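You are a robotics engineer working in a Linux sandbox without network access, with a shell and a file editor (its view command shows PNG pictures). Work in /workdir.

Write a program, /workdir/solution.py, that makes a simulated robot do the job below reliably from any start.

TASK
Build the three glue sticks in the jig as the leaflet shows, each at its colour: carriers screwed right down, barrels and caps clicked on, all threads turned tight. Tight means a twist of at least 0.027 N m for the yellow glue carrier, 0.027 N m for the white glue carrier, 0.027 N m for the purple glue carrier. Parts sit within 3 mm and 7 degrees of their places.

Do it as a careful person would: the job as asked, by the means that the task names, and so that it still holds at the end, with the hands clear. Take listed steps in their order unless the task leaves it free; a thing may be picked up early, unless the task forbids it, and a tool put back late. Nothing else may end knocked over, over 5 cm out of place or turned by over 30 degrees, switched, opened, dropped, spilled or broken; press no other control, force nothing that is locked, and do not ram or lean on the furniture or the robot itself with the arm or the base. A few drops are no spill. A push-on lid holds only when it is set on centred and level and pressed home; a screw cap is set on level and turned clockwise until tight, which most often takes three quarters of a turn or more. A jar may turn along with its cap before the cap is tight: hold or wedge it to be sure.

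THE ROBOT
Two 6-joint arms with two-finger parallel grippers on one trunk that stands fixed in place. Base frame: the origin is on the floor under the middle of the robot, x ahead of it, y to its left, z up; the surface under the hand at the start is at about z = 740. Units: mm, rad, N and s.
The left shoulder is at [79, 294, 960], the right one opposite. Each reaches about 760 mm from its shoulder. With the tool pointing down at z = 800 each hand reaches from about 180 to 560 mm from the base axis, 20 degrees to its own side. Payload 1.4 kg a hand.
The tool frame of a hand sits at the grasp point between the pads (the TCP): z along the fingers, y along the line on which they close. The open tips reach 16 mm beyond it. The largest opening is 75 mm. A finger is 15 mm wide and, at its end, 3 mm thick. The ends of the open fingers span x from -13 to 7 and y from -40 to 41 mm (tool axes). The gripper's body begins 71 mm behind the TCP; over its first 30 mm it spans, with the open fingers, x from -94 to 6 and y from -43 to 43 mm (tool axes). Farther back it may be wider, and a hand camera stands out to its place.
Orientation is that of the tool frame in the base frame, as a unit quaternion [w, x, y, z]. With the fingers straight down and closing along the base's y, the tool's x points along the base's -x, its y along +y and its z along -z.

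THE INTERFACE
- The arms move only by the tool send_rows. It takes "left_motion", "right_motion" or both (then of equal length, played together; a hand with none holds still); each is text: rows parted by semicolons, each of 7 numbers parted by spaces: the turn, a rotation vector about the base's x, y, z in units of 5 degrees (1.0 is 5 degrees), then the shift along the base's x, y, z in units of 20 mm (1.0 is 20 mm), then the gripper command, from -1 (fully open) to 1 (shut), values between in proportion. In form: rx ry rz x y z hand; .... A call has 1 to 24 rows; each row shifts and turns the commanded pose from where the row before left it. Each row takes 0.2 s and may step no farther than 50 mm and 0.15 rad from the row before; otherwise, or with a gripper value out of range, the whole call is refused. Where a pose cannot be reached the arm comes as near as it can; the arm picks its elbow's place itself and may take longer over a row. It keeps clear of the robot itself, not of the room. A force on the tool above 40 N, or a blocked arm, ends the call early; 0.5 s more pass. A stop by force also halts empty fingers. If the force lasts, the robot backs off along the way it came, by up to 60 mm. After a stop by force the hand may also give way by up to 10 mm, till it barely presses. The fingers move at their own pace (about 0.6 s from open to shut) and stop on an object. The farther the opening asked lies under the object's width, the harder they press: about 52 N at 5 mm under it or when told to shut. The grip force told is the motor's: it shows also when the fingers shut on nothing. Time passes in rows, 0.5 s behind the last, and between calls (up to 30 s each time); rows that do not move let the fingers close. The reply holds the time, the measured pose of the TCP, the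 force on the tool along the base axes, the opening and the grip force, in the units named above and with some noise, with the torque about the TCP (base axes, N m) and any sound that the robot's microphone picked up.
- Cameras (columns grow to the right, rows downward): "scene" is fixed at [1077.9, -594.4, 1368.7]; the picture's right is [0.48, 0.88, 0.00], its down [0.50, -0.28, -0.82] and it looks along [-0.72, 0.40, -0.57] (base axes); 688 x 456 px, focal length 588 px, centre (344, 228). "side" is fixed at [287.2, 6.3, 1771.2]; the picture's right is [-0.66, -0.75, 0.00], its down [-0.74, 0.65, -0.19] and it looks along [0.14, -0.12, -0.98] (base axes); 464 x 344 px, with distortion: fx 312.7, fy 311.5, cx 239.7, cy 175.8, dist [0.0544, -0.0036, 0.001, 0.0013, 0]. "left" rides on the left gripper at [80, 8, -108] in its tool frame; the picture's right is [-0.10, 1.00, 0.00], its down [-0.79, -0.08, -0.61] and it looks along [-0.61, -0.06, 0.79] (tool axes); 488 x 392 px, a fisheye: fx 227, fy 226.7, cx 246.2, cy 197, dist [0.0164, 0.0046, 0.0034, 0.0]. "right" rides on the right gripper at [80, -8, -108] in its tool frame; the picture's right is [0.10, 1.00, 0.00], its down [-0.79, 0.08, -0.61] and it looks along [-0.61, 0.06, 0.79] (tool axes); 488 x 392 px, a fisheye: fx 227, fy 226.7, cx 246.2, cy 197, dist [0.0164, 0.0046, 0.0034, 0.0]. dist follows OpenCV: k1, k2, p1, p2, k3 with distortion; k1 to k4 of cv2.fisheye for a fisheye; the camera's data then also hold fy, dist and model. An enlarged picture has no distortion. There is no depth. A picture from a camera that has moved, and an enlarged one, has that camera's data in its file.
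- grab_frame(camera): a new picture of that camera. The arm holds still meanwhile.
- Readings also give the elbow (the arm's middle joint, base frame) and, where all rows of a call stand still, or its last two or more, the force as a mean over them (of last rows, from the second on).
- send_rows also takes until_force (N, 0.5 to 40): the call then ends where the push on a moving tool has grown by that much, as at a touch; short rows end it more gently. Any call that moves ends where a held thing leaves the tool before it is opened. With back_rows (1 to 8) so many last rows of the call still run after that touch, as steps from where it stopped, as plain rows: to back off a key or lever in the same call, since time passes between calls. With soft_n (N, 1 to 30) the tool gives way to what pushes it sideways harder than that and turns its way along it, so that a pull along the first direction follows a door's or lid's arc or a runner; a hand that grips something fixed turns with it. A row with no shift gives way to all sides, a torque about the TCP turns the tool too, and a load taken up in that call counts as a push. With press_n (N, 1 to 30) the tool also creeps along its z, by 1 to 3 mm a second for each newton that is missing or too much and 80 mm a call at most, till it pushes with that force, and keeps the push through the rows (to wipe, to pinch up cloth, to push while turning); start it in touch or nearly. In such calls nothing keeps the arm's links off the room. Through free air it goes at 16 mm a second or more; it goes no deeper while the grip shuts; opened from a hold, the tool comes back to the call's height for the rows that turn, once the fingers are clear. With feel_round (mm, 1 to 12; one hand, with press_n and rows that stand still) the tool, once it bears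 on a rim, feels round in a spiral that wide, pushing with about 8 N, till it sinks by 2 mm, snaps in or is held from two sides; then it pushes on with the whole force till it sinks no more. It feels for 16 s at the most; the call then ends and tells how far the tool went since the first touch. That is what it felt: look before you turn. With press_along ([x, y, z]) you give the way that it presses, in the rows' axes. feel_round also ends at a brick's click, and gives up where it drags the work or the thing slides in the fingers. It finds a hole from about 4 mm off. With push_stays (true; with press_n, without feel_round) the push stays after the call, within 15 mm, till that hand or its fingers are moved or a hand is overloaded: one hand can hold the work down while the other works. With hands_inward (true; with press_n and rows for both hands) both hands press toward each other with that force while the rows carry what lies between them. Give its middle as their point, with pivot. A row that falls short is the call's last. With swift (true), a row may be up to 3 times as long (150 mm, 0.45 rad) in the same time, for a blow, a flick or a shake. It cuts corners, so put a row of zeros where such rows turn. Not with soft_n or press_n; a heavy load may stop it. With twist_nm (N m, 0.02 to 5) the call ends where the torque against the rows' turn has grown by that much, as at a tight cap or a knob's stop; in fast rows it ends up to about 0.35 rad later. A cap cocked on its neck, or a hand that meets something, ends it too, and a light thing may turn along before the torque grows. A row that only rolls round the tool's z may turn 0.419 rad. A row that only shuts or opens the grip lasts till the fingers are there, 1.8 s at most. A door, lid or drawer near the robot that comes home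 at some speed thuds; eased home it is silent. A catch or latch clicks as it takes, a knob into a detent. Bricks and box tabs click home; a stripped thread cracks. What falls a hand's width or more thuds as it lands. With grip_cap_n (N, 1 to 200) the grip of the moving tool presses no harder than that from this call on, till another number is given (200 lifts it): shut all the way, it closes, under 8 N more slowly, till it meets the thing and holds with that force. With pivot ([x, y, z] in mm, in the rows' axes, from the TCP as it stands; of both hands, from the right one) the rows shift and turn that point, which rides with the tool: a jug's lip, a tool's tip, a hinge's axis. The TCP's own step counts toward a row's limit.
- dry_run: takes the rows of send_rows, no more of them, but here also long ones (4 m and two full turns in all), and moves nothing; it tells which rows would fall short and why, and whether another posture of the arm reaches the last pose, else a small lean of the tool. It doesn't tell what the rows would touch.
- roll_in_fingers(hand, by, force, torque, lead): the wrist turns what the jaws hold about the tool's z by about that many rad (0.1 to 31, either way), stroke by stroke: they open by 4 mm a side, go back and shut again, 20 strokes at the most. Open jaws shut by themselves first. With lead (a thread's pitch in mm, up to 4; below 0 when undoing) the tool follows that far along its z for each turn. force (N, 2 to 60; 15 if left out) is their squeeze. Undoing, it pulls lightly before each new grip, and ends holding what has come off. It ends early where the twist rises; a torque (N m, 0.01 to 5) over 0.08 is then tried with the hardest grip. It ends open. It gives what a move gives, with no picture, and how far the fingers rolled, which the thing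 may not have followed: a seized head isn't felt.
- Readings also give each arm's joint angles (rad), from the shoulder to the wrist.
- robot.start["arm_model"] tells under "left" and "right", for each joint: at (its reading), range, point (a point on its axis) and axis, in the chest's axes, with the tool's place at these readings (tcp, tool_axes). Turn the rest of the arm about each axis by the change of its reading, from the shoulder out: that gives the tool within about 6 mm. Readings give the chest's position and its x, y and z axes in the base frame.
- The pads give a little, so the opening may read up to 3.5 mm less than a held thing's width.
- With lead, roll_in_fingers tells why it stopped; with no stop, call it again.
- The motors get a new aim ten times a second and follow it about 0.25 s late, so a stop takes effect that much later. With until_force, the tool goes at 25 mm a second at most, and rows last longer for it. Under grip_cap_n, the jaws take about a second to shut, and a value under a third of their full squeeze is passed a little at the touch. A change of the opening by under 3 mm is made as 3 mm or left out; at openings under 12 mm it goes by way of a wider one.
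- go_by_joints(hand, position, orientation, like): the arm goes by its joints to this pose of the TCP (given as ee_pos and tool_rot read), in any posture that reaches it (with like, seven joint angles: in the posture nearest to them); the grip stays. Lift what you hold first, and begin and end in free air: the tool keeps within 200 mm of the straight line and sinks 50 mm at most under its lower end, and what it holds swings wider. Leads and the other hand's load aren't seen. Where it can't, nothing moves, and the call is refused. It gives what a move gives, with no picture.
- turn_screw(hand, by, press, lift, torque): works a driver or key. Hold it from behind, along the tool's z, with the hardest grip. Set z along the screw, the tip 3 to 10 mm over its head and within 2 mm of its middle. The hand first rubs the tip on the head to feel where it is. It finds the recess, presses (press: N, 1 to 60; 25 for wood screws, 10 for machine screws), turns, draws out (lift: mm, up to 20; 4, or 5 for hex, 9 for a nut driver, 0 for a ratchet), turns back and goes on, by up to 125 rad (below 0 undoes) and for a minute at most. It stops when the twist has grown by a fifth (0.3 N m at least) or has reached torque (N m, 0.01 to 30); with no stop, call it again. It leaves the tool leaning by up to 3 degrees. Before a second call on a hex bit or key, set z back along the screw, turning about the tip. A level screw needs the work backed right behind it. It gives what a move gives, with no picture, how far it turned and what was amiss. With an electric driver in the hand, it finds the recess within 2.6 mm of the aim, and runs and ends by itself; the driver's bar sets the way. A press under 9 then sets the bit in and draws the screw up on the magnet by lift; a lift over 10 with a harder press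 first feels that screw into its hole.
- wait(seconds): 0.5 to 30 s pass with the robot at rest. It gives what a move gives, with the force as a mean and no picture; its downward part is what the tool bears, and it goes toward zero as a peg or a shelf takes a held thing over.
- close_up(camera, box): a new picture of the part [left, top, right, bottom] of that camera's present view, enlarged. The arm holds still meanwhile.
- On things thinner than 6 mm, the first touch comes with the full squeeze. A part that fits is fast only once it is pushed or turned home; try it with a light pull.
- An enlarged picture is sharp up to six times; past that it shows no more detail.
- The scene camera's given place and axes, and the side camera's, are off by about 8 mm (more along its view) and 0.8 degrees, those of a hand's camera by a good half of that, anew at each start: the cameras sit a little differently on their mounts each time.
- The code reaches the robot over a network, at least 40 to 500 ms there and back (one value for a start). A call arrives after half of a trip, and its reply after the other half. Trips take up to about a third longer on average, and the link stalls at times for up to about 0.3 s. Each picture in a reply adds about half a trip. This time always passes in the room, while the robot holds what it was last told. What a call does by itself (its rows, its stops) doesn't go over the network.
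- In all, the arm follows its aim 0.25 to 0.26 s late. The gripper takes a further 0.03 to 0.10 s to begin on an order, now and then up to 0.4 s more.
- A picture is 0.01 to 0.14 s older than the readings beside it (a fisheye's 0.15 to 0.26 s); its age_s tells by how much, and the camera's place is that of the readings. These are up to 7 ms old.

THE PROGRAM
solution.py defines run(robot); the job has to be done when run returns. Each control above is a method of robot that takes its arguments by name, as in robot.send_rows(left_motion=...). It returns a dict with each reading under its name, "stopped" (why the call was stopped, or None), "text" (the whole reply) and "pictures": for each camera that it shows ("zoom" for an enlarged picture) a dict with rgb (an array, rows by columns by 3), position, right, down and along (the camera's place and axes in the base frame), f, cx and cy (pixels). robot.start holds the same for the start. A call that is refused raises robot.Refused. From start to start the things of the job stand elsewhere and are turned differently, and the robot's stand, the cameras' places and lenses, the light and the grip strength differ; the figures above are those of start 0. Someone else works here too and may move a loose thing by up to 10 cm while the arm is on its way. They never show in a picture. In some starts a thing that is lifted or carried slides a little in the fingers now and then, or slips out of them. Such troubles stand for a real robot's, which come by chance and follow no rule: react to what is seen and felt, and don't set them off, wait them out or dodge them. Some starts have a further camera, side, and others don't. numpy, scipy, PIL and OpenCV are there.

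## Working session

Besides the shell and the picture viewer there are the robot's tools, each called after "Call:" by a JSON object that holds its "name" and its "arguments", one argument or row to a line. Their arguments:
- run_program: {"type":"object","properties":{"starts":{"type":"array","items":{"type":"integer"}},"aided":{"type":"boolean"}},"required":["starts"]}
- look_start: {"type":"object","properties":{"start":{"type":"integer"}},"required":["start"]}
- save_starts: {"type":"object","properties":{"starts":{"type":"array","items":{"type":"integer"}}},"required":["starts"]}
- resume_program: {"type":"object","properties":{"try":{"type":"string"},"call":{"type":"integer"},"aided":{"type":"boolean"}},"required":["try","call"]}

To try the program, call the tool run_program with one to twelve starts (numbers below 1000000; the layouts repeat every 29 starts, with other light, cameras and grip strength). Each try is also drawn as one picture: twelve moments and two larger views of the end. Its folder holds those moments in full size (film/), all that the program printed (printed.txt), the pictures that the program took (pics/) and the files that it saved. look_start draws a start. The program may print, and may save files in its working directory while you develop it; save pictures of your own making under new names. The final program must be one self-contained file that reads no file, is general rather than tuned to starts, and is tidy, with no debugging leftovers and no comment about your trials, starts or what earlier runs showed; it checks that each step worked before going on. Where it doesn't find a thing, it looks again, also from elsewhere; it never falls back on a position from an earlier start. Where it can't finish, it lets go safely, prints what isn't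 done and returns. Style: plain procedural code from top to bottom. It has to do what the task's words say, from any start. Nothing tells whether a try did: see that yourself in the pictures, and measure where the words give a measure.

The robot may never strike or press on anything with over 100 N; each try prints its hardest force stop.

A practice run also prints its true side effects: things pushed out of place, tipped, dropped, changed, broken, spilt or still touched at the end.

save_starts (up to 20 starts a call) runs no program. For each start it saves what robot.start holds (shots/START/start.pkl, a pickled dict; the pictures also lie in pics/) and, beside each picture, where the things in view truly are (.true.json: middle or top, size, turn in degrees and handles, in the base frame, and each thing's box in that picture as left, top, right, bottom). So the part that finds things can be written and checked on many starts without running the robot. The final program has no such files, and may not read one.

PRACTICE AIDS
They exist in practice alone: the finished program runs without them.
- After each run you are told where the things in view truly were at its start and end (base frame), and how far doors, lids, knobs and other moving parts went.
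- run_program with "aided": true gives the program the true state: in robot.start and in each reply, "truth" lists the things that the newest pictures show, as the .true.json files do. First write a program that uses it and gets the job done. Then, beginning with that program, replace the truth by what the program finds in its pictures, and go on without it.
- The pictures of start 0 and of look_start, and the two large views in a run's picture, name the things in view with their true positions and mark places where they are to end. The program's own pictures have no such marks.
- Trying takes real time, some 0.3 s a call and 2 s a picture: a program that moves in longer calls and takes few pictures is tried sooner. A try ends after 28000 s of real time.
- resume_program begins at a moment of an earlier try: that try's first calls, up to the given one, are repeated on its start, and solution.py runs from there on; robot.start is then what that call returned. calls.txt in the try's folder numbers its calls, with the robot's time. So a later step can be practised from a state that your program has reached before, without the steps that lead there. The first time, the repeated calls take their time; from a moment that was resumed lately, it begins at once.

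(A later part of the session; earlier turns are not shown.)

```bash
cd /workdir && cat mk.sh && wc -l src/*.py && cat src/a_head.py src/b_arm.py
```

```text
#!/bin/bash
# mk.sh: development build; mk.sh final: clean build; mk.sh NAME: development build with my/NAME.py
cd /workdir
if [ "$1" = final ]; then cat src/*.py | grep -v '  #dbg$' > solution.py
elif [ -z "$1" ]; then cat src/*.py my/dev.py > solution.py
else cat src/*.py my/dev.py my/$1.py > solution.py; fi
python3 -m py_compile solution.py
  121 src/a_head.py
  191 src/b_arm.py
  244 src/c_vision.py
   98 src/d_jig.py
  135 src/e_parts.py
  225 src/f_grasp.py
  295 src/g_build.py
 1309 total
"""Build three glue sticks in the jig: knobs, carriers, cores, barrels, caps.

Lengths are in mm, angles in rad, forces in N. A pose is a pair (R, p) in the base frame.
"""
from types import SimpleNamespace

import cv2
import numpy as np
from scipy.optimize import least_squares
from scipy.spatial.transform import Rotation

DEG = np.pi / 180
UP = np.array([0.0, 0.0, 1.0])
TABLE_Z = 740.0
TRAY_Z = 744.0
CLEAR_Z = 844.0
MIN_ELBOW = 0.55
TILTS = np.array([15, 20, 25, 30, 35, 40]) * DEG
JOINT_STIFFNESS = np.array([150, 360, 450, 11, 11, 10]) * 1000.0
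COLOURS = ("yellow", "white", "purple")

# The jig, from the floor of its middle socket: x away from the labels, y along the row.
JIG_Z = 752.0
SOCKET_PITCH = 80.0
SOCKET_DEPTH = 5.5
SOCKET_FLATS = (13.85, 20.43)
LABEL = (-42.0, -27.0, 18.0)

# The parts in the leaflet's order, from the middle of their foot: outline as (radius, height),
# the rims that show, and the knob's hexagon as (half width across flats, height).
SHAPES = {
    "knob": dict(outline=[(13.0, 13.0), (13.0, 17.5), (11.4, 19.0), (2.6, 19.0), (2.6, 56.5), (1.2, 60.0)],
                 rims=[(11.4, 19.0), (1.2, 60.0)], hexagon=(13.5, 13.0)),
    "carrier": dict(outline=[(12.12, 0.0), (12.12, 11.75)], rims=[(12.12, 0.0), (12.12, 11.75), (4.0, 11.75)]),
    "core": dict(outline=[(12.25, 0.0), (12.25, 66.0), (10.45, 68.0)],
                 rims=[(12.25, 0.0), (12.25, 66.0), (10.45, 68.0)]),
    "barrel": dict(outline=[(15.73, 0.0), (15.73, 69.8), (14.28, 69.8), (14.28, 83.3)],
                   rims=[(15.73, 0.0), (15.73, 3.45), (15.73, 69.8), (14.28, 83.3), (13.1, 83.3)]),
    "cap": dict(outline=[(16.6, 0.0), (16.6, 27.9), (15.6, 28.9)], rims=[(16.6, 0.0), (16.6, 27.9), (15.6, 28.9)]),
}
KINDS = tuple(SHAPES)

# How a part is held (fingertips over its foot, squeeze), and its foot's height over the socket's
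# floor: where it meets what is built, the stages by which it slides down, and where it ends.
TIP = dict(knob=8.0, carrier=3.5, core=36.0, barrel=22.0, cap=9.0)
SQUEEZE = dict(knob=25, carrier=18, core=15, barrel=50, cap=35)
ENTRY = dict(knob=5.5, carrier=60.5, core=60.5, barrel=99.8, cap=97.4)
STAGES = dict(knob=[1.2], carrier=[54.0, 45.0], core=[52.0, 31.5], barrel=[93.0, 37.0, 27.0, 20.5], cap=[92.0, 85.8])
REST = dict(knob=0.4, carrier=19.7, core=31.8, barrel=14.0, cap=83.3)
THREAD_PITCH = 7.0
HARDEST_PUSH = 33.0

# A finger's outline as the hand's camera sees it, in tool axes with y counted outward from the pad.
FINGER = np.array([[-45.55, 1.93, -28.5], [-17.97, 0.06, 2.04], [-5.32, 0.06, 16.0], [5.32, 0.05, 16.0],
                   [5.67, 2.69, 16.73], [5.9, 7.6, -11.45], [5.94, 21.35, -44.45]])


# ---------------------------------------------------------------- geometry

def turn(vector):
    return Rotation.from_rotvec(vector).as_matrix()


def turn_of(R):
    return Rotation.from_matrix(R).as_rotvec()


def unit(v):
    return v / (np.linalg.norm(v, axis=-1, keepdims=True) + 1e-12)


def compose(a, b):
    return a[0] @ b[0], a[0] @ b[1] + a[1]


def inverse(a):
    return a[0].T, -a[0].T @ a[1]


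def shifted(pose, by):
    return pose[0], pose[1] + by


def raised_to(pose, z):
    return pose[0], np.r_[pose[1][:2], max(pose[1][2], z)]


def upright(point, yaw=0.0):
    return turn(yaw * UP), np.array(point, float)


def yaw_of(R):
    return np.arctan2(R[1, 0] - R[0, 1], R[0, 0] + R[1, 1])


def lean_of(R):
    return np.arctan2(np.hypot(R[0, 2], R[1, 2]), R[2, 2])


def levelled(R):
    """The orientation turned upright by the shortest way."""
    return turn(unit(np.cross(R[:, 2], UP)) * lean_of(R)) @ R


def wrap(angle, period):
    return (angle + period / 2) % period - period / 2


def tool_axes(yaw, tilt):
    """Fingers pointing down, tilted forward by tilt, with forward at the heading yaw."""
    return turn(yaw * UP) @ turn([0, -tilt, 0]) @ np.diag([-1.0, 1.0, -1.0])


def height_of(kind):
    return SHAPES[kind]["outline"][-1][1]


def radius_of(kind):
    return SHAPES[kind].get("hexagon", SHAPES[kind]["outline"][0])[0]


# ---------------------------------------------------------------- the arms

JOINTS = [0, 1, 3, 4, 5, 6]


def camera_pose(pic):
    axes = np.array([pic["right"], pic["down"], pic["along"]], float).T
    return Rotation.from_matrix(axes).as_matrix(), np.array(pic["position"], float)


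def make_arm(robot, side):
    start = robot.start
    model = {key: np.array(value, float) for key, value in start["arm_model"][side].items()}
    chest = np.array(start["chest axes"], float).T, np.array(start["chest position"], float)
    arm = SimpleNamespace(robot=robot, side=side, lens=start["pictures"][side], heard="", parked=False)
    arm.offsets, arm.frame = np.zeros(6), upright([0, 0, 0])
    arm.axes = unit(model["axis"][JOINTS]) @ chest[0].T
    arm.points = model["point"][JOINTS] @ chest[0].T + chest[1]
    arm.at, arm.limits = model["at"][JOINTS], model["range"][JOINTS]
    arm.tool_at = compose(chest, (Rotation.from_matrix(model["tool_axes"].T).as_matrix(), model["tcp"]))
    take_readings(arm, start)
    arm.mount_given = compose(inverse(arm.read), camera_pose(arm.lens))
    arm.mount = arm.mount_given
    arm.aim, arm.width = arm.read, arm.opening
    return arm


def take_readings(arm, reply):
    w, x, y, z = reply[arm.side + "_tool_rot"]
    arm.read = Rotation.from_quat([x, y, z, w]).as_matrix(), np.array(reply[arm.side + "_ee_pos"], float)
    arm.joints = np.array(reply[arm.side + "_joint angles"], float)[JOINTS]
    arm.force = np.array(reply[arm.side + "_ft_force"], float)
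    arm.opening = reply[arm.side + "_opening"]
    arm.heard += reply["text"].partition("heard:")[2]


def forward(arm, joints):
    """The tool's pose at these joint angles, and its slopes (shift, then turn) by each joint."""
    chain, axes, points = (np.eye(3), np.zeros(3)), [], []
    for axis, point, R in zip(arm.axes, arm.points, turn(arm.axes * (joints - arm.at)[:, None])):
        axes.append(chain[0] @ axis)
        points.append(chain[0] @ point + chain[1])
        chain = compose(chain, (R, point - R @ point))
    pose = compose(chain, arm.tool_at)
    return pose, np.c_[np.cross(axes, pose[1] - np.array(points)), axes].T


def solve_joints(arm, pose):
    """Joint angles for a pose of the tool, and whether they reach it."""
    joints, scale = arm.at.copy(), np.array([200, 200, 200, 1, 1, 1])
    for _ in range(40):
        (R, p), slopes = forward(arm, joints)
        miss, slopes = np.r_[pose[1] - p, turn_of(pose[0] @ R.T)] / scale, slopes / scale[:, None]
        if np.linalg.norm(miss) < 1e-3:
            return joints, True
        change = slopes.T @ np.linalg.solve(slopes @ slopes.T + 2e-3 * np.eye(6), miss)
        joints = np.clip(joints + change / max(1, abs(change).max() / 0.4), *arm.limits.T)
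    return joints, False


def correction(arm, joints, offsets):
    """The motion that takes the hand from where it is read to where it truly is."""
    return compose(forward(arm, joints + offsets)[0], inverse(forward(arm, joints)[0]))


def tool_pose(arm):
    return compose(arm.frame, compose(correction(arm, arm.joints, arm.offsets), arm.read))


def as_read(arm, pose):
    pose = compose(inverse(arm.frame), pose)
    joints = solve_joints(arm, pose)[0] - arm.offsets
    return compose(inverse(correction(arm, joints, arm.offsets)), pose)


def reachable(arm, pose):
    """Whether the arm reaches the pose with its elbow bent, its wrist off its stops and its camera off the trunk."""
    eye = compose(pose, arm.mount)[1]
    if pose[1][0] < 190 or eye[0] < 200 and (eye[2] < 900 or distance(arm, eye) < 100):
        return False
    joints, reached = solve_joints(arm, compose(inverse(arm.frame), pose))
    joints -= arm.offsets
    return reached and joints[2] > MIN_ELBOW and (abs(joints - arm.limits.T)[:, 3:] > 0.08).all()


def drawn_in(arm, pose):
    """The pose, drawn toward the arm's base as far as it takes to be reached."""
    inward = unit(np.r_[(arm.points[0] - pose[1])[:2], 0])
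    poses = (shifted(pose, by * inward) for by in range(0, 200, 10))
    return next((nearer for nearer in poses if reachable(arm, nearer)), pose)


def heading(arm, point):
    return np.arctan2(*(point - arm.points[0])[1::-1])


def distance(arm, point):
    return np.hypot(*(point - arm.points[0])[:2])


def rows_between(a, b, step_mm, step_turn):
    spin, shift = turn_of(b[0] @ a[0].T), b[1] - a[1]
    count = int(max(1, np.ceil(np.linalg.norm(shift) / step_mm), np.ceil(np.linalg.norm(spin) / step_turn)))
    return [np.r_[spin / (5 * DEG), shift / 20] / count] * count


def send(arm, rows, **options):
    """Play rows at the present grip. Tells whether all of them ran."""
    grip = float(np.clip(1 - 2 * arm.width / 75, -1, 1))
    for first in range(0, len(rows), 24):
        part = rows[first:first + 24]
        text = "; ".join(" ".join("%.5f" % value for value in (*row, grip)) for row in part)
        reply = arm.robot.send_rows(**{arm.side + "_motion": text}, **options)
        take_readings(arm, reply)
        for row in part:
            arm.aim = turn(row[:3] * 5 * DEG) @ arm.aim[0], arm.aim[1] + row[3:] * 20
        if reply["stopped"] or "out of reach" in reply["text"]:
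            arm.aim = arm.read
            return False
    return True


STILL = np.zeros(6)


def move(arm, *poses, step_mm=30.0, step_turn=0.12, rest=2):
    """Take the tool from where it stands in straight lines through true poses."""
    rows, last = [], arm.read
    arm.aim, arm.parked = arm.read, False
    for pose in poses:
        goal = as_read(arm, pose)
        rows += rows_between(last, goal, step_mm, step_turn)
        last = goal
    return send(arm, rows + [STILL] * rest)


def nudge(arm, by, step_mm=5.0):
    return send(arm, rows_between(upright([0, 0, 0]), upright(by), step_mm, 1) + [STILL] * 2)


def travel(arm, goal, z):
    """Go up to the height z, across, and down to the goal."""
    here = tool_pose(arm)
    start = raised_to(here, min(z, here[1][2] + 20))
    return move(arm, *(drawn_in(arm, pose) for pose in (start, raised_to(here, z), raised_to(goal, z))), goal)


def park(arm):
    """Swing the arm out to its own side, clear of the other one's work."""
    outward = np.sign(arm.points[0][1]) * 65 * DEG
    place = np.r_[arm.points[0][:2] + 300 * np.array([np.cos(outward), np.sin(outward)]), 1000]
    if not arm.parked:
        arm.parked = travel(arm, (tool_axes(outward, 15 * DEG), place), CLEAR_Z + 70)


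def set_grip(arm, width, **options):
    arm.width = width
    send(arm, [STILL], **options)


# ---------------------------------------------------------------- the hand cameras

def placed(pic, pose):
    (right, down, along), position = pose[0].T, pose[1]
    return dict(pic, right=right, down=down, along=along, position=position)


def still_picture(arm, box=None):
    """A picture of the hand's camera, or of a box in its view, taken when the arm has come to rest."""
    for _ in range(5):
        before = arm.read[1]
        reply = arm.robot.close_up(camera=arm.side, box=box) if box else arm.robot.grab_frame(camera=arm.side)
        pic = reply["pictures"]["zoom" if box else arm.side]
        arm.read = compose(camera_pose(pic), inverse(arm.mount_given))
        if np.linalg.norm(arm.read[1] - before) < 1.0:
            break
        print("moving", arm.read[1] - before)  #dbg
        send(arm, [STILL] * 2)
    tool = tool_pose(arm)
    return dict(placed(pic, compose(tool, arm.mount)), tool=tool, opening=arm.opening)


def close_picture(arm, point, radius):
    """An enlarged picture of the ball of this radius round a point."""
    lens = placed(arm.lens, compose(tool_pose(arm), arm.mount))
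    size = np.array(lens["rgb"].shape[1::-1])
    half = np.clip(lens["f"] * np.arctan(radius / np.linalg.norm(point - lens["position"])), 42, 150)
    middle = np.clip(project(lens, point), half, size - half)
    return still_picture(arm, [int(value) for value in (*(middle - half), *(middle + half))])
```

```bash
cd /workdir && cat src/c_vision.py src/d_jig.py
```

```text
# ---------------------------------------------------------------- edge models

def line(a, b, count=7):
    """Edge samples from a to b, each a point and a tangent."""
    a, b = np.array(a, float), np.array(b, float)
    share = np.arange(1, count + 1)[:, None] / (count + 1)
    return np.c_[a + share * (b - a), np.tile(unit(b - a), (count, 1))]


def polygon(corners, count=7):
    return np.vstack([line(corners[i - 1], corners[i], count) for i in range(len(corners))])


def circle(radius, z):
    a = np.linspace(0, 2 * np.pi, int(4 + 3 * radius), endpoint=False)
    return np.c_[radius * np.cos(a), radius * np.sin(a), 0 * a + z, -np.sin(a), np.cos(a), 0 * a]


def hexagon(half_flats, z, y=0.0):
    a, radius = np.arange(6) * 60 * DEG, half_flats / np.cos(30 * DEG)
    return np.c_[radius * np.cos(a), y + radius * np.sin(a), np.full(6, z)]


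def jig_edges():
    near, far, half = LABEL
    edges = []
    for y in (-SOCKET_PITCH, 0, SOCKET_PITCH):
        edges += [polygon(hexagon(flats, SOCKET_DEPTH, y)) for flats in SOCKET_FLATS]
        edges.append(polygon([[near, y - half, 0], [near, y + half, 0], [far, y + half, 0], [far, y - half, 0]]))
    return np.vstack(edges)


def finger_outlines(opening):
    return [(FINGER + [0, opening / 2, 0]) * [1, side, 1] for side in (-1, 1)]


def finger_edges(opening):
    return np.vstack([line(a, b, count) for outline in finger_outlines(opening)
                      for a, b, count in zip(outline, outline[1:], (16, 8, 4, 2, 12, 14))])


def part_edges(kind, eye):
    """A part's rims and its outline as seen from eye, in the part's own frame."""
    shape = SHAPES[kind]
    edges = [circle(radius, z) for radius, z in shape["rims"]]
    for (r0, z0), (r1, z1) in zip(shape["outline"], shape["outline"][1:]):
        if r0 == r1:
            spread = np.arccos(min(1.0, r0 / max(np.hypot(eye[0], eye[1]), 1e-6)))
            for a in np.arctan2(eye[1], eye[0]) + np.array([-spread, spread]):
                x, y = r0 * np.cos(a), r0 * np.sin(a)
                edges.append(line([x, y, z0], [x, y, z1], int(2 + (z1 - z0) / 2.2)))
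    if "hexagon" in shape:
        low, high = hexagon(shape["hexagon"][0], 0), hexagon(*shape["hexagon"])
        edges += [polygon(low), polygon(high)] + [line(a, b) for a, b in zip(low, high)]
    return np.vstack(edges)


def within(kind, points, margin=-0.15):
    """Which of the points, given in a part's frame, lie in the part grown by margin."""
    shape = SHAPES[kind]
    radii, heights = np.array(shape["outline"]).T
    x, y, z = np.moveaxis(points, -1, 0)
    found = (z > heights[0] - margin) & (z < heights[-1] + margin)
    found &= np.hypot(x, y) < np.interp(z, heights, radii) + margin
    if "hexagon" in shape:
        flats, top = shape["hexagon"]
        across = np.maximum(abs(y), abs(y) / 2 + abs(x) * np.cos(30 * DEG))
        found |= (z > -margin) & (z < top + margin) & (across < flats + margin)
    return found


def hidden(points, eye, kind, pose, margin=-0.15):
    """Which of the points a part at this pose hides from the eye."""
    R, p = pose
    start, way = (points - p) @ R, unit(eye - points) @ R
    found = abs(np.cross(start, way)[:, 2]) < 17.5 * np.hypot(way[:, 0], way[:, 1])
    reach = np.r_[np.arange(0.3, 6, 0.3), np.arange(6, 150, 1.0)]
    found[found] = within(kind, start[found, None] + reach[None, :, None] * way[found, None], margin).any(axis=1)
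    return found


def behind_hand(pic, points):
    """Which of the points the fingers or the gripper's body hide."""
    R, p = pic["tool"]
    if "fingers" not in pic:
        pic["fingers"] = np.zeros(pic["rgb"].shape[:2], np.uint8)
        for outline, side in zip(finger_outlines(pic["opening"]), (-1, 1)):
            root = outline[-1] + [[0, 6 * side, -27], [0, -22 * side, -27]]
            corners = project(pic, np.vstack([outline, root]) @ R.T + p).clip(-3000, 3000).astype(np.int32)
            cv2.fillPoly(pic["fingers"], [corners], 1)
            cv2.polylines(pic["fingers"], [corners], True, 1, 6)
    u, v = np.clip(project(pic, points), 0, np.array(pic["fingers"].shape[::-1]) - 1).astype(int).T
    local, eye = (points - p) @ R, (pic["position"] - p) @ R
    beside = abs(local[:, 1]) > pic["opening"] / 2
    return (beside & (pic["fingers"][v, u] > 0)) | (eye[0] - local[:, 0] > 1.85 * (local[:, 2] - eye[2]))


def visible_edges(pic, kind, pose, others=(), floor=-np.inf):
    """The edge samples of a part or of the jig, above floor, that neither it, the hand nor others hide."""
    R, p = pose
    eye = pic["position"]
    edges = jig_edges() if kind == "jig" else part_edges(kind, R.T @ (eye - p))
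    points = edges[:, :3] @ R.T + p
    seen = ~behind_hand(pic, points) & (points[:, 2] > floor) & in_view(pic, project(pic, points), -150)
    if kind != "jig":
        seen &= ~hidden(points, eye, kind, pose)
    for other, place in others:
        seen &= ~hidden(points, eye, other, place, 0.7)
    return edges[seen]


# ---------------------------------------------------------------- fitting models to pictures

def project(pic, points):
    d = np.asarray(points, float) - pic["position"]
    x, y, z = d @ pic["right"], d @ pic["down"], d @ pic["along"]
    if pic.get("model") == "fisheye":
        r = np.hypot(x, y) + 1e-9
        angle = np.arctan2(r, z)
        scale = angle * (1 + sum(k * angle ** (2 * i + 2) for i, k in enumerate(pic["dist"]))) / r
    else:
        scale = 1 / np.maximum(z, 1e-3)
    return np.stack([pic["cx"] + pic["f"] * x * scale, pic["cy"] + pic.get("fy", pic["f"]) * y * scale], -1)


def in_view(pic, uv, border=4):
    rows, columns = pic["rgb"].shape[:2]
    return (uv > border).all(-1) & (uv < [columns - border, rows - border]).all(-1)


def sample(image, uv):
    at = (uv - 0.5).astype(np.float32)
    return cv2.remap(image, at[..., 0], at[..., 1], cv2.INTER_CUBIC, borderMode=cv2.BORDER_REPLICATE)


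def tones(pic):
    """The picture as brightness and two colour differences."""
    if "tones" not in pic:
        rgb = cv2.GaussianBlur(pic["rgb"].astype(np.float32), (0, 0), 0.7)
        pic["tones"] = np.dstack([rgb.mean(2), 1.2 * (rgb[..., 0] - rgb[..., 1]), 1.2 * (rgb[..., 2] - rgb[..., 1])])
    return pic["tones"]


def edge_maps(pic):
    """For eight directions, how clearly an edge with that normal runs near each pixel."""
    if "edges" not in pic:
        soft = cv2.GaussianBlur(tones(pic), (0, 0), 0.8)
        level = cv2.blur(soft[..., 0], (15, 15))[..., None] + 25
        gx, gy = cv2.Sobel(soft, -1, 1, 0) / 4 / level, cv2.Sobel(soft, -1, 0, 1) / 4 / level
        slopes = [np.linalg.norm(gx * np.cos(a) + gy * np.sin(a), axis=2) for a in np.arange(8) * np.pi / 8]
        maps = [np.clip((slopes[i] - 1.5 * slopes[(i + 4) % 8] - 0.01) / 0.12, 0, 1) for i in range(8)]
        pic["edges"] = np.array([cv2.GaussianBlur(cv2.dilate(m, np.ones((3, 3))), (0, 0), 1.2) for m in maps])
        pic["edges"][:, [0, -1]] = pic["edges"][:, :, [0, -1]] = 0
    return pic["edges"]


def image_edges(pic, edges, pose):
    """Where edge samples fall in the picture, and their normals there."""
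    points = edges[:, :3] @ pose[0].T + pose[1]
    uv = project(pic, points)
    tangent = unit(project(pic, points + 0.1 * edges[:, 3:] @ pose[0].T) - uv)
    return uv, tangent[:, ::-1] * [1, -1]


def direction(normal):
    return np.round(np.arctan2(normal[:, 1], normal[:, 0]) / (np.pi / 8)).astype(int) % 8


def edge_scores(pic, edges, pose, shifts):
    """How well the edges lie on the picture's for each of many shifts of the pose."""
    maps, way = edge_maps(pic), direction(image_edges(pic, edges, pose)[1])
    uv = project(pic, (edges[:, :3] @ pose[0].T + pose[1])[None] + shifts[:, None])
    u, v = np.moveaxis(np.clip(uv, 0, np.array(maps.shape[:0:-1]) - 1).astype(int), -1, 0)
    return maps[way, v, u].mean(axis=1)


def nearest_edges(pic, uv, normal, reach):
    """How far along each normal the likeliest edge lies, and how clear it is."""
    steps = np.arange(-reach - 2, reach + 2.1)
    across = uv[:, None] + steps[None, :, None] * normal[:, None]
    along = normal[:, None, ::-1] * [-1, 1]
    profile = sum(sample(tones(pic), across + k * along) for k in (-2, 0, 2)) / 3
    slope = np.linalg.norm(profile[:, 2:] - profile[:, :-2], axis=2) / (profile[..., 0].mean(1)[:, None] + 25)
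    before, here, after = slope[:, :-2], slope[:, 1:-1], slope[:, 2:]
    offset = steps[2:-2] + 0.5 * (before - after) / np.minimum(before - 2 * here + after, -1e-9)
    merit = np.sqrt(np.minimum(here, 0.25)) * np.exp(-0.5 * (steps[2:-2] / (0.7 * reach)) ** 2)
    merit *= (here > before) & (here >= after) & (here > 0.035)
    best = np.arange(len(uv)), merit.argmax(axis=1)
    clear = np.minimum(here[best] / 0.12, 1) * (merit[best] > 0)
    return offset[best] * (clear > 0), clear


def fit(pic, edges_at, pose, free_mm=10.0, free_turn=0.1, reaches=(8, 6, 4, 3, 3)):
    """Move a pose till its edges lie on the picture's; gives the pose and the share that match."""
    R, p = pose
    prior = 1 / np.r_[np.broadcast_to(free_mm, 3), np.broadcast_to(free_turn, 3)] ** 2
    for reach in reaches:
        edges = edges_at((R, p))
        uv, normal = image_edges(pic, edges, (R, p))
        shown = in_view(pic, uv)
        if shown.sum() < 12:
            return pose, 0.0
        points, uv, normal = edges[shown, :3], uv[shown], normal[shown]
        offset, clear = nearest_edges(pic, uv, normal, reach)
        goal = uv + offset[:, None] * normal
        for step in range(4):
            lever = points @ R.T
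            nudges = [0 * lever] + [0 * lever + e for e in np.eye(3)] + [np.cross(e, lever) for e in np.eye(3)]
            misses = ((project(pic, lever + p + 1e-3 * np.array(nudges)) - goal) * normal).sum(-1)
            miss, slopes = misses[0], (misses[1:] - misses[0]) / 1e-3
            weighted = slopes * clear / (1 + (miss * (2 + 1.5 * step) / reach) ** 2) ** 2
            moved = np.r_[p - pose[1], turn_of(R @ pose[0].T)]
            change = -np.linalg.solve(weighted @ slopes.T + np.diag(prior), weighted @ miss + prior * moved)
            R, p = turn(change[3:]) @ R, p + change[:3]
    return (R, p), float(np.mean((clear > 0.3) & (abs(miss) < 1.2)))


def best_shift(pic, edges, pose, across):
    """The shift across the view, up to so many mm, that lays the edges best on the picture's."""
    maps = edge_maps(pic)
    uv, normal = image_edges(pic, edges, pose)
    gain = pic["f"] / ((edges[:, :3] @ pose[0].T + pose[1] - pic["position"]) @ pic["along"])
    step = 3 / gain.mean()
    span = np.arange(-np.ceil(across / step), np.ceil(across / step) + 1) * step
    u, v = (np.clip(uv[:, i, None] + gain[:, None] * span, 0, maps.shape[2 - i] - 1).astype(int) for i in (0, 1))
    scores = maps[direction(normal)[:, None, None], v[:, :, None], u[:, None, :]].mean(axis=0)
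    row, column = np.unravel_index(scores.argmax(), scores.shape)
    return scores.max(), shifted(pose, span[column] * pic["right"] + span[row] * pic["down"])


def locate(pic, edges_at, poses, across, deep, free_turn, tries=3):
    """Search round each of the poses, fit the likeliest finds and give the best with its match."""
    finds = []
    for pose in poses:
        edges, ray = edges_at(pose), pose[1] - pic["position"]
        count = 1 + 2 * int(np.ceil(deep / (0.025 * np.linalg.norm(ray))))
        if len(edges) >= 12:
            finds += [best_shift(pic, edges[::1 + len(edges) // 120], shifted(pose, depth * unit(ray)), across)
                      for depth in np.linspace(-deep, deep, count)]
    finds.sort(key=lambda find: -find[0])
    fits = [fit(pic, edges_at, pose, 10.0, free_turn) for _, pose in finds[:tries]]
    return max(fits, key=lambda result: result[1], default=(poses[0], 0.0))


# ---------------------------------------------------------------- the jig, and calibration on it

def plane_grid(x_range, y_range, z, step):
    x, y = np.meshgrid(np.arange(*x_range, step), np.arange(*y_range, step), indexing="ij")
    return np.dstack([x, y, np.full(x.shape, z)])


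def hues(rgb):
    """Red and blue against green, on a log scale."""
    logs = np.log(np.maximum(rgb.astype(np.float32), 0) + 8)
    return logs[..., 0] - logs[..., 1], logs[..., 2] - logs[..., 1]


def blue_plate(pic):
    """Where a wide picture shows the jig's blue plate."""
    grid = plane_grid((280, 720), (-560, 220), JIG_Z, 4.0)
    uv = project(pic, grid)
    red, blue = hues(sample(pic["rgb"], uv))
    bluish = np.clip(np.minimum(blue + 0.05, -red - 0.05), 0, 0.15) * in_view(pic, uv)
    score = sum(weight * cv2.blur(bluish, size, borderType=cv2.BORDER_CONSTANT)
                for weight, size in ((1, (56, 17)), (-1, (66, 33))))
    return grid[np.unravel_index(score.argmax(), score.shape)]


def viewpoint(arm, point, swing=0.0, tilt=20 * DEG, away=130.0):
    """A reachable pose from which the camera sees the point below the fingertips."""
    for extra in range(0, 300, 20):
        R = tool_axes(heading(arm, point) + swing, min(tilt + extra / 400, 50 * DEG))
        pose = R, point - R @ [15, 0, away + extra]
        if pose[1][2] > CLEAR_Z + 66 and reachable(arm, pose):
            break
    return pose


def calibrate_mount(arm):
    """Find how the camera sits on the hand from where it sees the fingers."""
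    for width in (60, 45, 70, 35):
        set_grip(arm, width)
        send(arm, [STILL] * 2)
        tool = tool_pose(arm)
        pic = close_picture(arm, tool[1] - 8 * tool[0][:, 2], 50)
        edges = finger_edges(arm.opening)
        seen, match = locate(pic, lambda _: edges, [pic["tool"]], 14, 18, 0.004)
        if match > 0.7:
            arm.mount = compose(inverse(seen), camera_pose(pic))
            print("mount", arm.side, match, arm.mount[1] - arm.mount_given[1])  #dbg
            return True
    return False


def sight_jig(arm, guess, across):
    """The jig's pose as a close picture from here shows it, with the picture; or None."""
    pic = close_picture(arm, guess[1], 125)
    spread = 4 * DEG if across > 20 else 0.0
    poses = [(turn([a, 0, b]) @ guess[0], guess[1])
             for a in {-spread, 0, spread} for b in {k * spread for k in range(-3, 4)}]
    deep = 0.004 * across * np.linalg.norm(guess[1] - pic["position"])
    pose, match = locate(pic, lambda at: visible_edges(pic, "jig", at), poses, across, deep, 0.1, 5)
    pose, match = fit(pic, lambda at: visible_edges(pic, "jig", at), pose)
    return (pic, pose) if match > 0.7 else None


def fit_offsets(arm, sightings):
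    """The joints' offsets that make all sightings show one level jig; gives that jig's pose."""
    def misses(x):
        found = [compose(correction(arm, joints, x[:6]), pose) for joints, pose in sightings]
        errors = [np.r_[p - x[6:9], 300 * turn_of(R @ turn(x[9] * UP).T)] for R, p in found]
        return np.r_[np.concatenate(errors), x[:6] / 0.04, (x[8] - JIG_Z) / 2]

    start = np.r_[arm.offsets, sightings[0][1][1], 0]
    result = least_squares(misses, start, loss="soft_l1", x_scale=[0.003] * 6 + [1, 1, 1, 0.003])
    arm.offsets = result.x[:6]
    print("offsets", arm.side, np.degrees(arm.offsets), result.x[6:9], np.degrees(result.x[9]), result.fun[:-7].std())  #dbg
    return upright(result.x[6:9], result.x[9])


def calibrate(arm, first_look):
    """Look at the jig from several sides and learn the arm's offsets. Gives the jig's pose, or None."""
    sightings, jig = [], None
    for shift in ([0, 0, 0], [0, -70, 20], [-40, 70, 30], [30, 0, -30]):
        move(arm, viewpoint(arm, first_look + shift, away=230))
        if arm.mount is arm.mount_given and not calibrate_mount(arm):
            continue
        found = sight_jig(arm, upright(blue_plate(still_picture(arm))), 25)
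        if found:
            break
    else:
        return None
    for swing, aside, tilt, away in ((25, -50, 30, 150), (-25, -50, 10, 140), (0, 0, 35, 170), (-25, 50, 25, 140),
                                     (25, 50, 10, 150), (0, 0, 0, 140), (None,) * 4):
        if found:
            pic, pose = found
            sightings.append((arm.joints, compose(compose(arm.read, inverse(pic["tool"])), pose)))
            jig = fit_offsets(arm, sightings)
        if swing is not None:
            move(arm, viewpoint(arm, jig[1] + [0, aside, 0], swing * DEG, tilt * DEG, away))
            found = sight_jig(arm, jig, 16)
    return jig if len(sightings) >= 3 else None
```

```bash
cd /workdir && cat src/e_parts.py src/f_grasp.py
```

```text
# ---------------------------------------------------------------- finding the parts

def colour_at(pic, points):
    """The colour that most of these points show, or None."""
    uv = project(pic, points)
    uv = uv[in_view(pic, uv) & ~behind_hand(pic, points)]
    if len(uv) < 8:
        return None
    red, blue = hues(sample(pic["rgb"], uv[None])[0])
    yellow, purple = (blue < -0.36) & (red > 0), (blue > 0.08) & (red + blue > 0.3)
    shares = dict(yellow=yellow.mean(), purple=purple.mean(), white=(~yellow & ~purple & (red > -0.14)).mean())
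    colour = max(shares, key=shares.get)
    return colour if shares[colour] > 0.55 else None


def colour_of(pic, kind, pose):
    body = 17.0 if kind == "knob" else height_of(kind)
    points = np.vstack([circle(0.7 * radius_of(kind), share * body)[:, :3] for share in (0.35, 0.6, 0.85)])
    return colour_at(pic, points @ pose[0].T + pose[1])


def read_labels(arm, jig):
    """Each colour's socket as its place along the jig, from the labels; or None."""
    near, far, half = LABEL
    label = plane_grid((near + 3, far - 2), (3 - half, half - 2), 0.0, 2.0).reshape(-1, 3)
    for swing in (0, 25, -25):
        move(arm, viewpoint(arm, jig[1], swing * DEG, away=170))
        found = sight_jig(arm, jig, 16)
        if found:
            pic, (R, p) = found
            places = {colour_at(pic, (label + [0, y, 0]) @ R.T + p): y for y in (-SOCKET_PITCH, 0.0, SOCKET_PITCH)}
            if set(places) == set(COLOURS):
                return places
    return None


def socket_of(cell, colour, height=0.0):
    return compose(cell.jig, upright([0, cell.sockets[colour], height]))


def stacked(cell):
    """The parts built so far, each as (kind, pose)."""
    return [(kind, socket_of(cell, colour, REST[kind])) for colour in COLOURS for kind in cell.built[colour]]


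def scan(pic, kind, centre, half):
    """Where parts of this kind seem to stand in the square round centre, each as (weight, pose)."""
    def edges_at(pose):
        return visible_edges(pic, kind, pose)

    grid = plane_grid((-half, half), (-half, half), 0.0, 2.0)
    poses = [upright(centre, yaw) for yaw in (np.arange(4) * 15 * DEG if kind == "knob" else [0.0])]
    scores = []
    for R, p in poses:
        edges = part_edges(kind, R.T @ (pic["position"] - p))
        edges = edges[~hidden(edges[:, :3] @ R.T + p, pic["position"], kind, (R, p))]
        scores.append([edge_scores(pic, edges[::1 + len(edges) // 70], (R, p), row) for row in grid])
    which, scores = np.argmax(scores, axis=0), np.max(scores, axis=0)
    finds = []
    for _ in range(5):
        at = np.unravel_index(scores.argmax(), scores.shape)
        if scores[at] < 0.4:
            break
        spin = 0.2 if kind == "knob" else 1e-4
        pose, match = fit(pic, edges_at, shifted(poses[which[at]], grid[at]), [5, 5, 0.3], [0.01, 0.01, spin], (6, 4, 3))
        shown = in_view(pic, image_edges(pic, edges_at(pose), pose)[0])
        if match > 0.55 and shown.mean() > 0.8 and abs(pose[1][2] - centre[2]) < 14 and lean_of(pose[0]) < 6 * DEG:
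            finds.append(((match - 0.45) * shown.sum(), pose))
        scores[np.linalg.norm(grid - grid[at], axis=2) < 22] = 0
    return finds


def in_line(eye, kind, pose, point):
    """Whether the line of sight to a point passes through a part."""
    axis = pose[1] + np.linspace(0, height_of(kind), 12)[:, None] * pose[0][:, 2]
    return np.linalg.norm(np.cross(axis - eye, unit(point - eye)), axis=1).min() < radius_of(kind)


def look_round(cell, arm, centres, half):
    """Note where loose parts stand in the squares round these centres. Gives those that were seen."""
    wanted = {(kind, colour) for kind in KINDS for colour in COLOURS if kind not in cell.built[colour]}
    finds = []
    for centre in centres:
        centre = np.r_[centre[:2], TRAY_Z]
        pic = close_picture(arm, centre + 25 * UP, half + 25)
        note("scan", "-", pic, centre, half)  #dbg
        for kind in {kind for kind, _ in wanted}:
            finds += [(weight, kind, colour_of(pic, kind, pose), pose) for weight, pose in scan(pic, kind, centre, half)]
    seen, taken = set(), stacked(cell)
    for weight, kind, colour, pose in sorted(finds, key=lambda find: -find[0]):
        middle = pose[1] + min(height_of(kind) / 2, 15) * UP
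        if (kind, colour) in wanted - seen and not any(in_line(pic["position"], *part, middle) for part in taken):
            known = cell.loose.get((kind, colour))
            if known is None or np.linalg.norm(known[1] - pose[1]) < 25 or weight > cell.weights[kind, colour] * 0.8:
                cell.loose[kind, colour], cell.weights[kind, colour] = pose, weight
                seen.add((kind, colour))
                taken.append((kind, pose))
    print("seen", arm.side, [(k, c, int(cell.weights[k, c]), cell.loose[k, c][1].round().tolist()) for k, c in sorted(seen)])  #dbg
    return seen


def take_turn(cell, arm):
    """Clear the other arm out of this one's way."""
    park(cell.left if arm is cell.right else cell.right)


def survey(cell, centre):
    """Look from above over the table round a point."""
    arm, centre = cell.right, np.r_[centre[:2], TRAY_Z]
    take_turn(cell, arm)
    arm.width = 75
    travel(arm, viewpoint(arm, centre, tilt=12 * DEG, away=280), CLEAR_Z + 70)
    return look_round(cell, arm, centre + plane_grid((-120, 121), (-120, 121), 0.0, 120.0).reshape(-1, 3), 75)


def search(cell, kind, colour):
    """Look for a part where it was last, by its like, and then all over the work place."""
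    alike = [pose[1] for (other, _), pose in cell.loose.items() if other == kind]
    first = [cell.last_seen[kind, colour]] if (kind, colour) in cell.last_seen else alike[:1]
    sides = (1, -1) if KINDS.index(kind) < 3 else (-1, 1)
    rest = [cell.jig[1] + [x, side * y, 0] for side in sides for x, y in ((0, 270), (-90, 330), (70, 330), (-60, 60))]
    return any((kind, colour) in survey(cell, centre) for centre in first + rest)


def gauge(arm, kind, guess, across):
    """A standing part's pose from a close picture, or None."""
    half = height_of(kind) / 2
    pic = close_picture(arm, guess[1] + half * UP, max(half, 16) + across + 6)
    spin = 0.1 if kind == "knob" else 1e-4
    pose, match = locate(pic, lambda at: visible_edges(pic, kind, at), [guess], across, across, [0.005, 0.005, spin])
    note("gauge", kind, pic, pose, match)  #dbg
    print("gauge", kind, show(pose), "%.2f" % match)  #dbg
    return pose if match > 0.5 else None


# ---------------------------------------------------------------- taking and carrying

def grasp_pose(foot, yaw, tilt, tip):
    """The tool round an upright part, with the fingers' lowest corner tip mm over its foot."""
    R = tool_axes(yaw, tilt)
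    return R, foot + UP * (tip + 4 * np.cos(tilt) + 5.3 * np.sin(tilt)) - 12 * R[:, 2]


def open_width(kind):
    return 2 * radius_of(kind) + 22


def obstacles(cell, kind, colour):
    """Every known part but this one and its own stack."""
    own = socket_of(cell, colour)[1]
    loose = [(other, pose) for (other, tone), pose in cell.loose.items() if (other, tone) != (kind, colour)]
    return loose + [(other, pose) for other, pose in stacked(cell) if np.hypot(*(pose[1] - own)[:2]) > 20]


def is_clear(tool, width, parts):
    """Whether the fingers, the gripper's body and its camera keep off these parts."""
    corners = [np.array([[-94, y, -71], [6, y, -71], [60, y / 3, -112], [98, y / 2, -108]]) for y in (-43, 43)]
    fingers = [line(a, b, 4)[:, :3] for outline in finger_outlines(width) for a, b in zip(outline, outline[1:])]
    points = np.vstack(corners + fingers + [[80, 0, -92], [95, 0, -95]]) @ tool[0].T + tool[1]
    for kind, (_, foot) in parts:
        aside = np.hypot(*(points - foot)[:, :2].T) - radius_of(kind)
        if (np.maximum(aside, points[:, 2] - foot[2] - height_of(kind)) < 5).any():
            return False
    return True


def stance(arm, kind, pose, tilt, rise, keyed, parts):
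    """A yaw at which the hand can hold a part at this pose and rise mm above it, or None."""
    ahead = heading(arm, pose[1])
    if keyed:
        offsets = wrap(yaw_of(pose[0]) - ahead, 60 * DEG) + np.array([0, 60, -60]) * DEG
    else:
        offsets = np.arange(-75, 76, 15) * DEG
    for offset in sorted(offsets, key=abs):
        tool = grasp_pose(pose[1], ahead + offset, tilt, TIP[kind])
        if is_clear(tool, open_width(kind), parts) and all(reachable(arm, shifted(tool, z * UP)) for z in (0, rise)):
            return ahead + offset
    return None


def plan_move(cell, arm, kind, colour, goal, into_jig, steepest):
    """The least tilt, and the yaws, with which the arm takes a part and holds it at the goal; or None."""
    parts, keyed = obstacles(cell, kind, colour), kind == "knob"
    rise = ENTRY[kind] - REST[kind] + 14 if into_jig else 15
    for tilt in TILTS:
        goal_yaw = stance(arm, kind, goal, tilt, rise, keyed and into_jig, parts)
        if goal_yaw is not None:
            yaw = stance(arm, kind, cell.loose[kind, colour], tilt, 25, keyed, parts)
            if yaw is not None:
                return SimpleNamespace(cell=cell, arm=arm, kind=kind, colour=colour, tilt=tilt, yaw=yaw,
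                                       goal=goal, goal_yaw=goal_yaw, into_jig=into_jig, held=None,
                                       place=upright(ENTRY[kind] * UP))
            if tilt >= steepest:
                break
    return None


def free_spots(cell, kind, colour):
    """Places to stand a part, where one stood before or in front of the jig; the handiest first."""
    others = [pose[1] for _, pose in obstacles(cell, kind, colour)]
    loose = [pose[1] for pose in cell.loose.values()]
    table = [compose(cell.jig, upright([-100, y, TABLE_Z - JIG_Z]))[1] for y in (-40, 0, 40)]
    spots = [spot for spot in table if all(np.hypot(*(spot - p)[:2]) > 115 for p in loose + cell.vacated)]
    spots += [spot for spot in cell.vacated if all(np.hypot(*(spot - p)[:2]) > 55 for p in others)]
    return sorted(spots, key=lambda spot: max(distance(cell.right, spot) + 60, distance(cell.left, spot)))


def plan_fetch(cell, kind, colour):
    """The right hand takes the part to the jig; one that is too far the left hand brings nearer first."""
    socket = socket_of(cell, colour, REST[kind])
    job = plan_move(cell, cell.right, kind, colour, socket, True, 30 * DEG)
    for spot in free_spots(cell, kind, colour):
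        if job is None and distance(cell.right, spot) < distance(cell.right, cell.loose[kind, colour][1]) - 30:
            job = plan_move(cell, cell.left, kind, colour, upright(spot), False, TILTS[-1])
    return job or plan_move(cell, cell.right, kind, colour, socket, True, TILTS[-1])


def clear_level(cell):
    """The height above everything that stands on the table."""
    return max([CLEAR_Z] + [pose[1][2] + height_of(kind) + 16 for kind, pose in stacked(cell)])


def forget(cell, kind, colour):
    cell.last_seen[kind, colour] = cell.loose.pop((kind, colour))[1]


def holding(job):
    return abs(job.arm.opening - 2 * radius_of(job.kind) + 1) < 3


def close_on(job, part):
    """Come down round a part under the camera's eye and grip it. Tells whether it is held."""
    arm, kind = job.arm, job.kind
    above = max(height_of(kind) - TIP[kind] + 10, 24)
    for rise, across in ((above, 9), (9, 5), (0, None)):
        if kind == "knob":
            job.yaw += wrap(yaw_of(part[0]) - job.yaw, 60 * DEG)
        tool = shifted(grasp_pose(part[1], job.yaw, job.tilt, TIP[kind]), rise * UP)
        move(arm, drawn_in(arm, tool), step_mm=6 + rise / 2)
        part = gauge(arm, kind, part, across) if across else part
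        if part is None:
            return False
    R, p = compose(inverse(tool_pose(arm)), part)
    job.held = turn(R[1, 2] * np.sign(R[2, 2]) * np.array([1, 0, 0])) @ R, p * [1, 0, 1]
    set_grip(arm, 0, grip_cap_n=SQUEEZE[kind])
    send(arm, [STILL] * 2)
    print("gripped", kind, job.colour, "held", show(job.held), "y", p[1], "opening", arm.opening)  #dbg
    return holding(job)


def take(job):
    """Look at the part and its neighbours from above, and grip it if it is still where it was."""
    cell, arm, key = job.cell, job.arm, (job.kind, job.colour)
    take_turn(cell, arm)
    expected, level = cell.loose[key], clear_level(cell) + 20
    tool = grasp_pose(expected[1], job.yaw, job.tilt, TIP[job.kind])
    arm.width = open_width(job.kind)
    travel(arm, drawn_in(arm, raised_to(tool, level)), level)
    if key not in look_round(cell, arm, [expected[1]], 70):
        print("!! gone", key)  #dbg
        forget(cell, *key)
        return False
    part = cell.loose[key]
    tool = grasp_pose(part[1], job.yaw, job.tilt, TIP[job.kind])
    if np.linalg.norm(part[1] - expected[1]) > 25 or not is_clear(tool, arm.width - 8, obstacles(cell, *key)):
        return False
    gripped = close_on(job, part)
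    forget(cell, *key)
    cell.vacated.append(part[1])
    if not gripped:
        print("!! not gripped")  #dbg
        set_grip(arm, open_width(job.kind))
    return gripped


def held_pose(job, pic, floor=-np.inf):
    """Find anew how the part sits in the fingers. Gives its pose in the room, or None."""
    def edges_at(pose):
        return visible_edges(pic, job.kind, pose, floor=floor)

    guess, sideways = compose(pic["tool"], job.held), pic["tool"][0][:, 1]
    pose, match = locate(pic, edges_at, [guess], 2, 1, 0.01, 2)
    if match < 0.7 or np.linalg.norm(pose[1] - guess[1]) > 2:
        poses = [compose(pic["tool"], (turn([0, a, 0]) @ job.held[0], job.held[1])) for a in np.arange(-4, 5) * 5 * DEG]
        other, better = locate(pic, edges_at, poses, 12, 8, 0.05, 5)
        if better > match + 0.05 and abs((other[1] - guess[1]) @ sideways) < 1.5:
            pose, match = other, better
    note("held", job.kind, pic, pose, match)  #dbg
    job.match = match  #dbg
    if match < 0.4:
        return None
    job.held = compose(inverse(pic["tool"]), pose)
    return pose


def tool_for(job, foot, yaw):
    """The tool's pose that holds the part upright with its foot at this point."""
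    R = tool_axes(yaw, job.tilt) @ job.held[0]
    return compose((levelled(R), foot), inverse(job.held))


def lift(job):
    """Lift the part a little and see how it sits. Tells whether it is held as it should be."""
    arm, half = job.arm, height_of(job.kind) / 2
    nudge(arm, 20 * UP, 7)
    middle = compose(tool_pose(arm), job.held)[1] + half * UP
    return holding(job) and held_pose(job, close_picture(arm, middle, max(half, 16) + 14)) is not None


def carry(job, height):
    """Bring the part so high over its goal. Tells whether it is still held."""
    print("lifted", show(job.held), "%.2f" % job.match)  #dbg
    goal = tool_for(job, job.goal[1] + height * UP, job.goal_yaw)
    if not travel(job.arm, goal, goal[1][2] + clear_level(job.cell) - job.goal[1][2] - height):
        send(job.arm, [STILL] * 4)
    return holding(job)


def let_go(job):
    set_grip(job.arm, open_width(job.kind) - 8)
    nudge(job.arm, 10 * UP)


def set_down(job, height):
    """Lower the part from about this height till the table or the tray takes it, and let go."""
    arm = job.arm
    nudge(arm, (8 - height) * UP, 3)
    unloaded = arm.force[2]
    for _ in range(9):
        nudge(arm, -2 * UP)
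        if arm.force[2] > unloaded + 2.5:
            break
    nudge(arm, 2 * UP)
    R, p = compose(tool_pose(arm), job.held)
    print("set down", p, "goal", job.goal[1], "steps", _, "force", unloaded, arm.force)  #dbg
    job.cell.loose[job.kind, job.colour] = levelled(R), p
    let_go(job)


def note_loss(job):
    """Open the empty hand, and note where the part left it."""
    print("!! lost", job.kind, job.colour, tool_pose(job.arm)[1], job.arm.opening)  #dbg
    job.cell.last_seen[job.kind, job.colour] = tool_pose(job.arm)[1]
    set_grip(job.arm, open_width(job.kind))


def put_aside(job):
    """Draw the held part off its stick and stand it on a free spot."""
    cell, arm, kind = job.cell, job.arm, job.kind
    print("!! put aside", kind, job.colour)  #dbg
    foot = compose(tool_pose(arm), job.held)[1]
    nudge(arm, max(socket_of(cell, job.colour, ENTRY[kind] + 10)[1][2] - foot[2], 0) * UP)
    for spot in free_spots(cell, kind, job.colour):
        yaw = stance(arm, kind, upright(spot), job.tilt, 15, False, obstacles(cell, kind, job.colour))
        if yaw is not None:
            job.goal, job.goal_yaw = upright(spot), yaw
            return set_down(job, 14) if carry(job, 14) else note_loss(job)
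    return note_loss(job)
```

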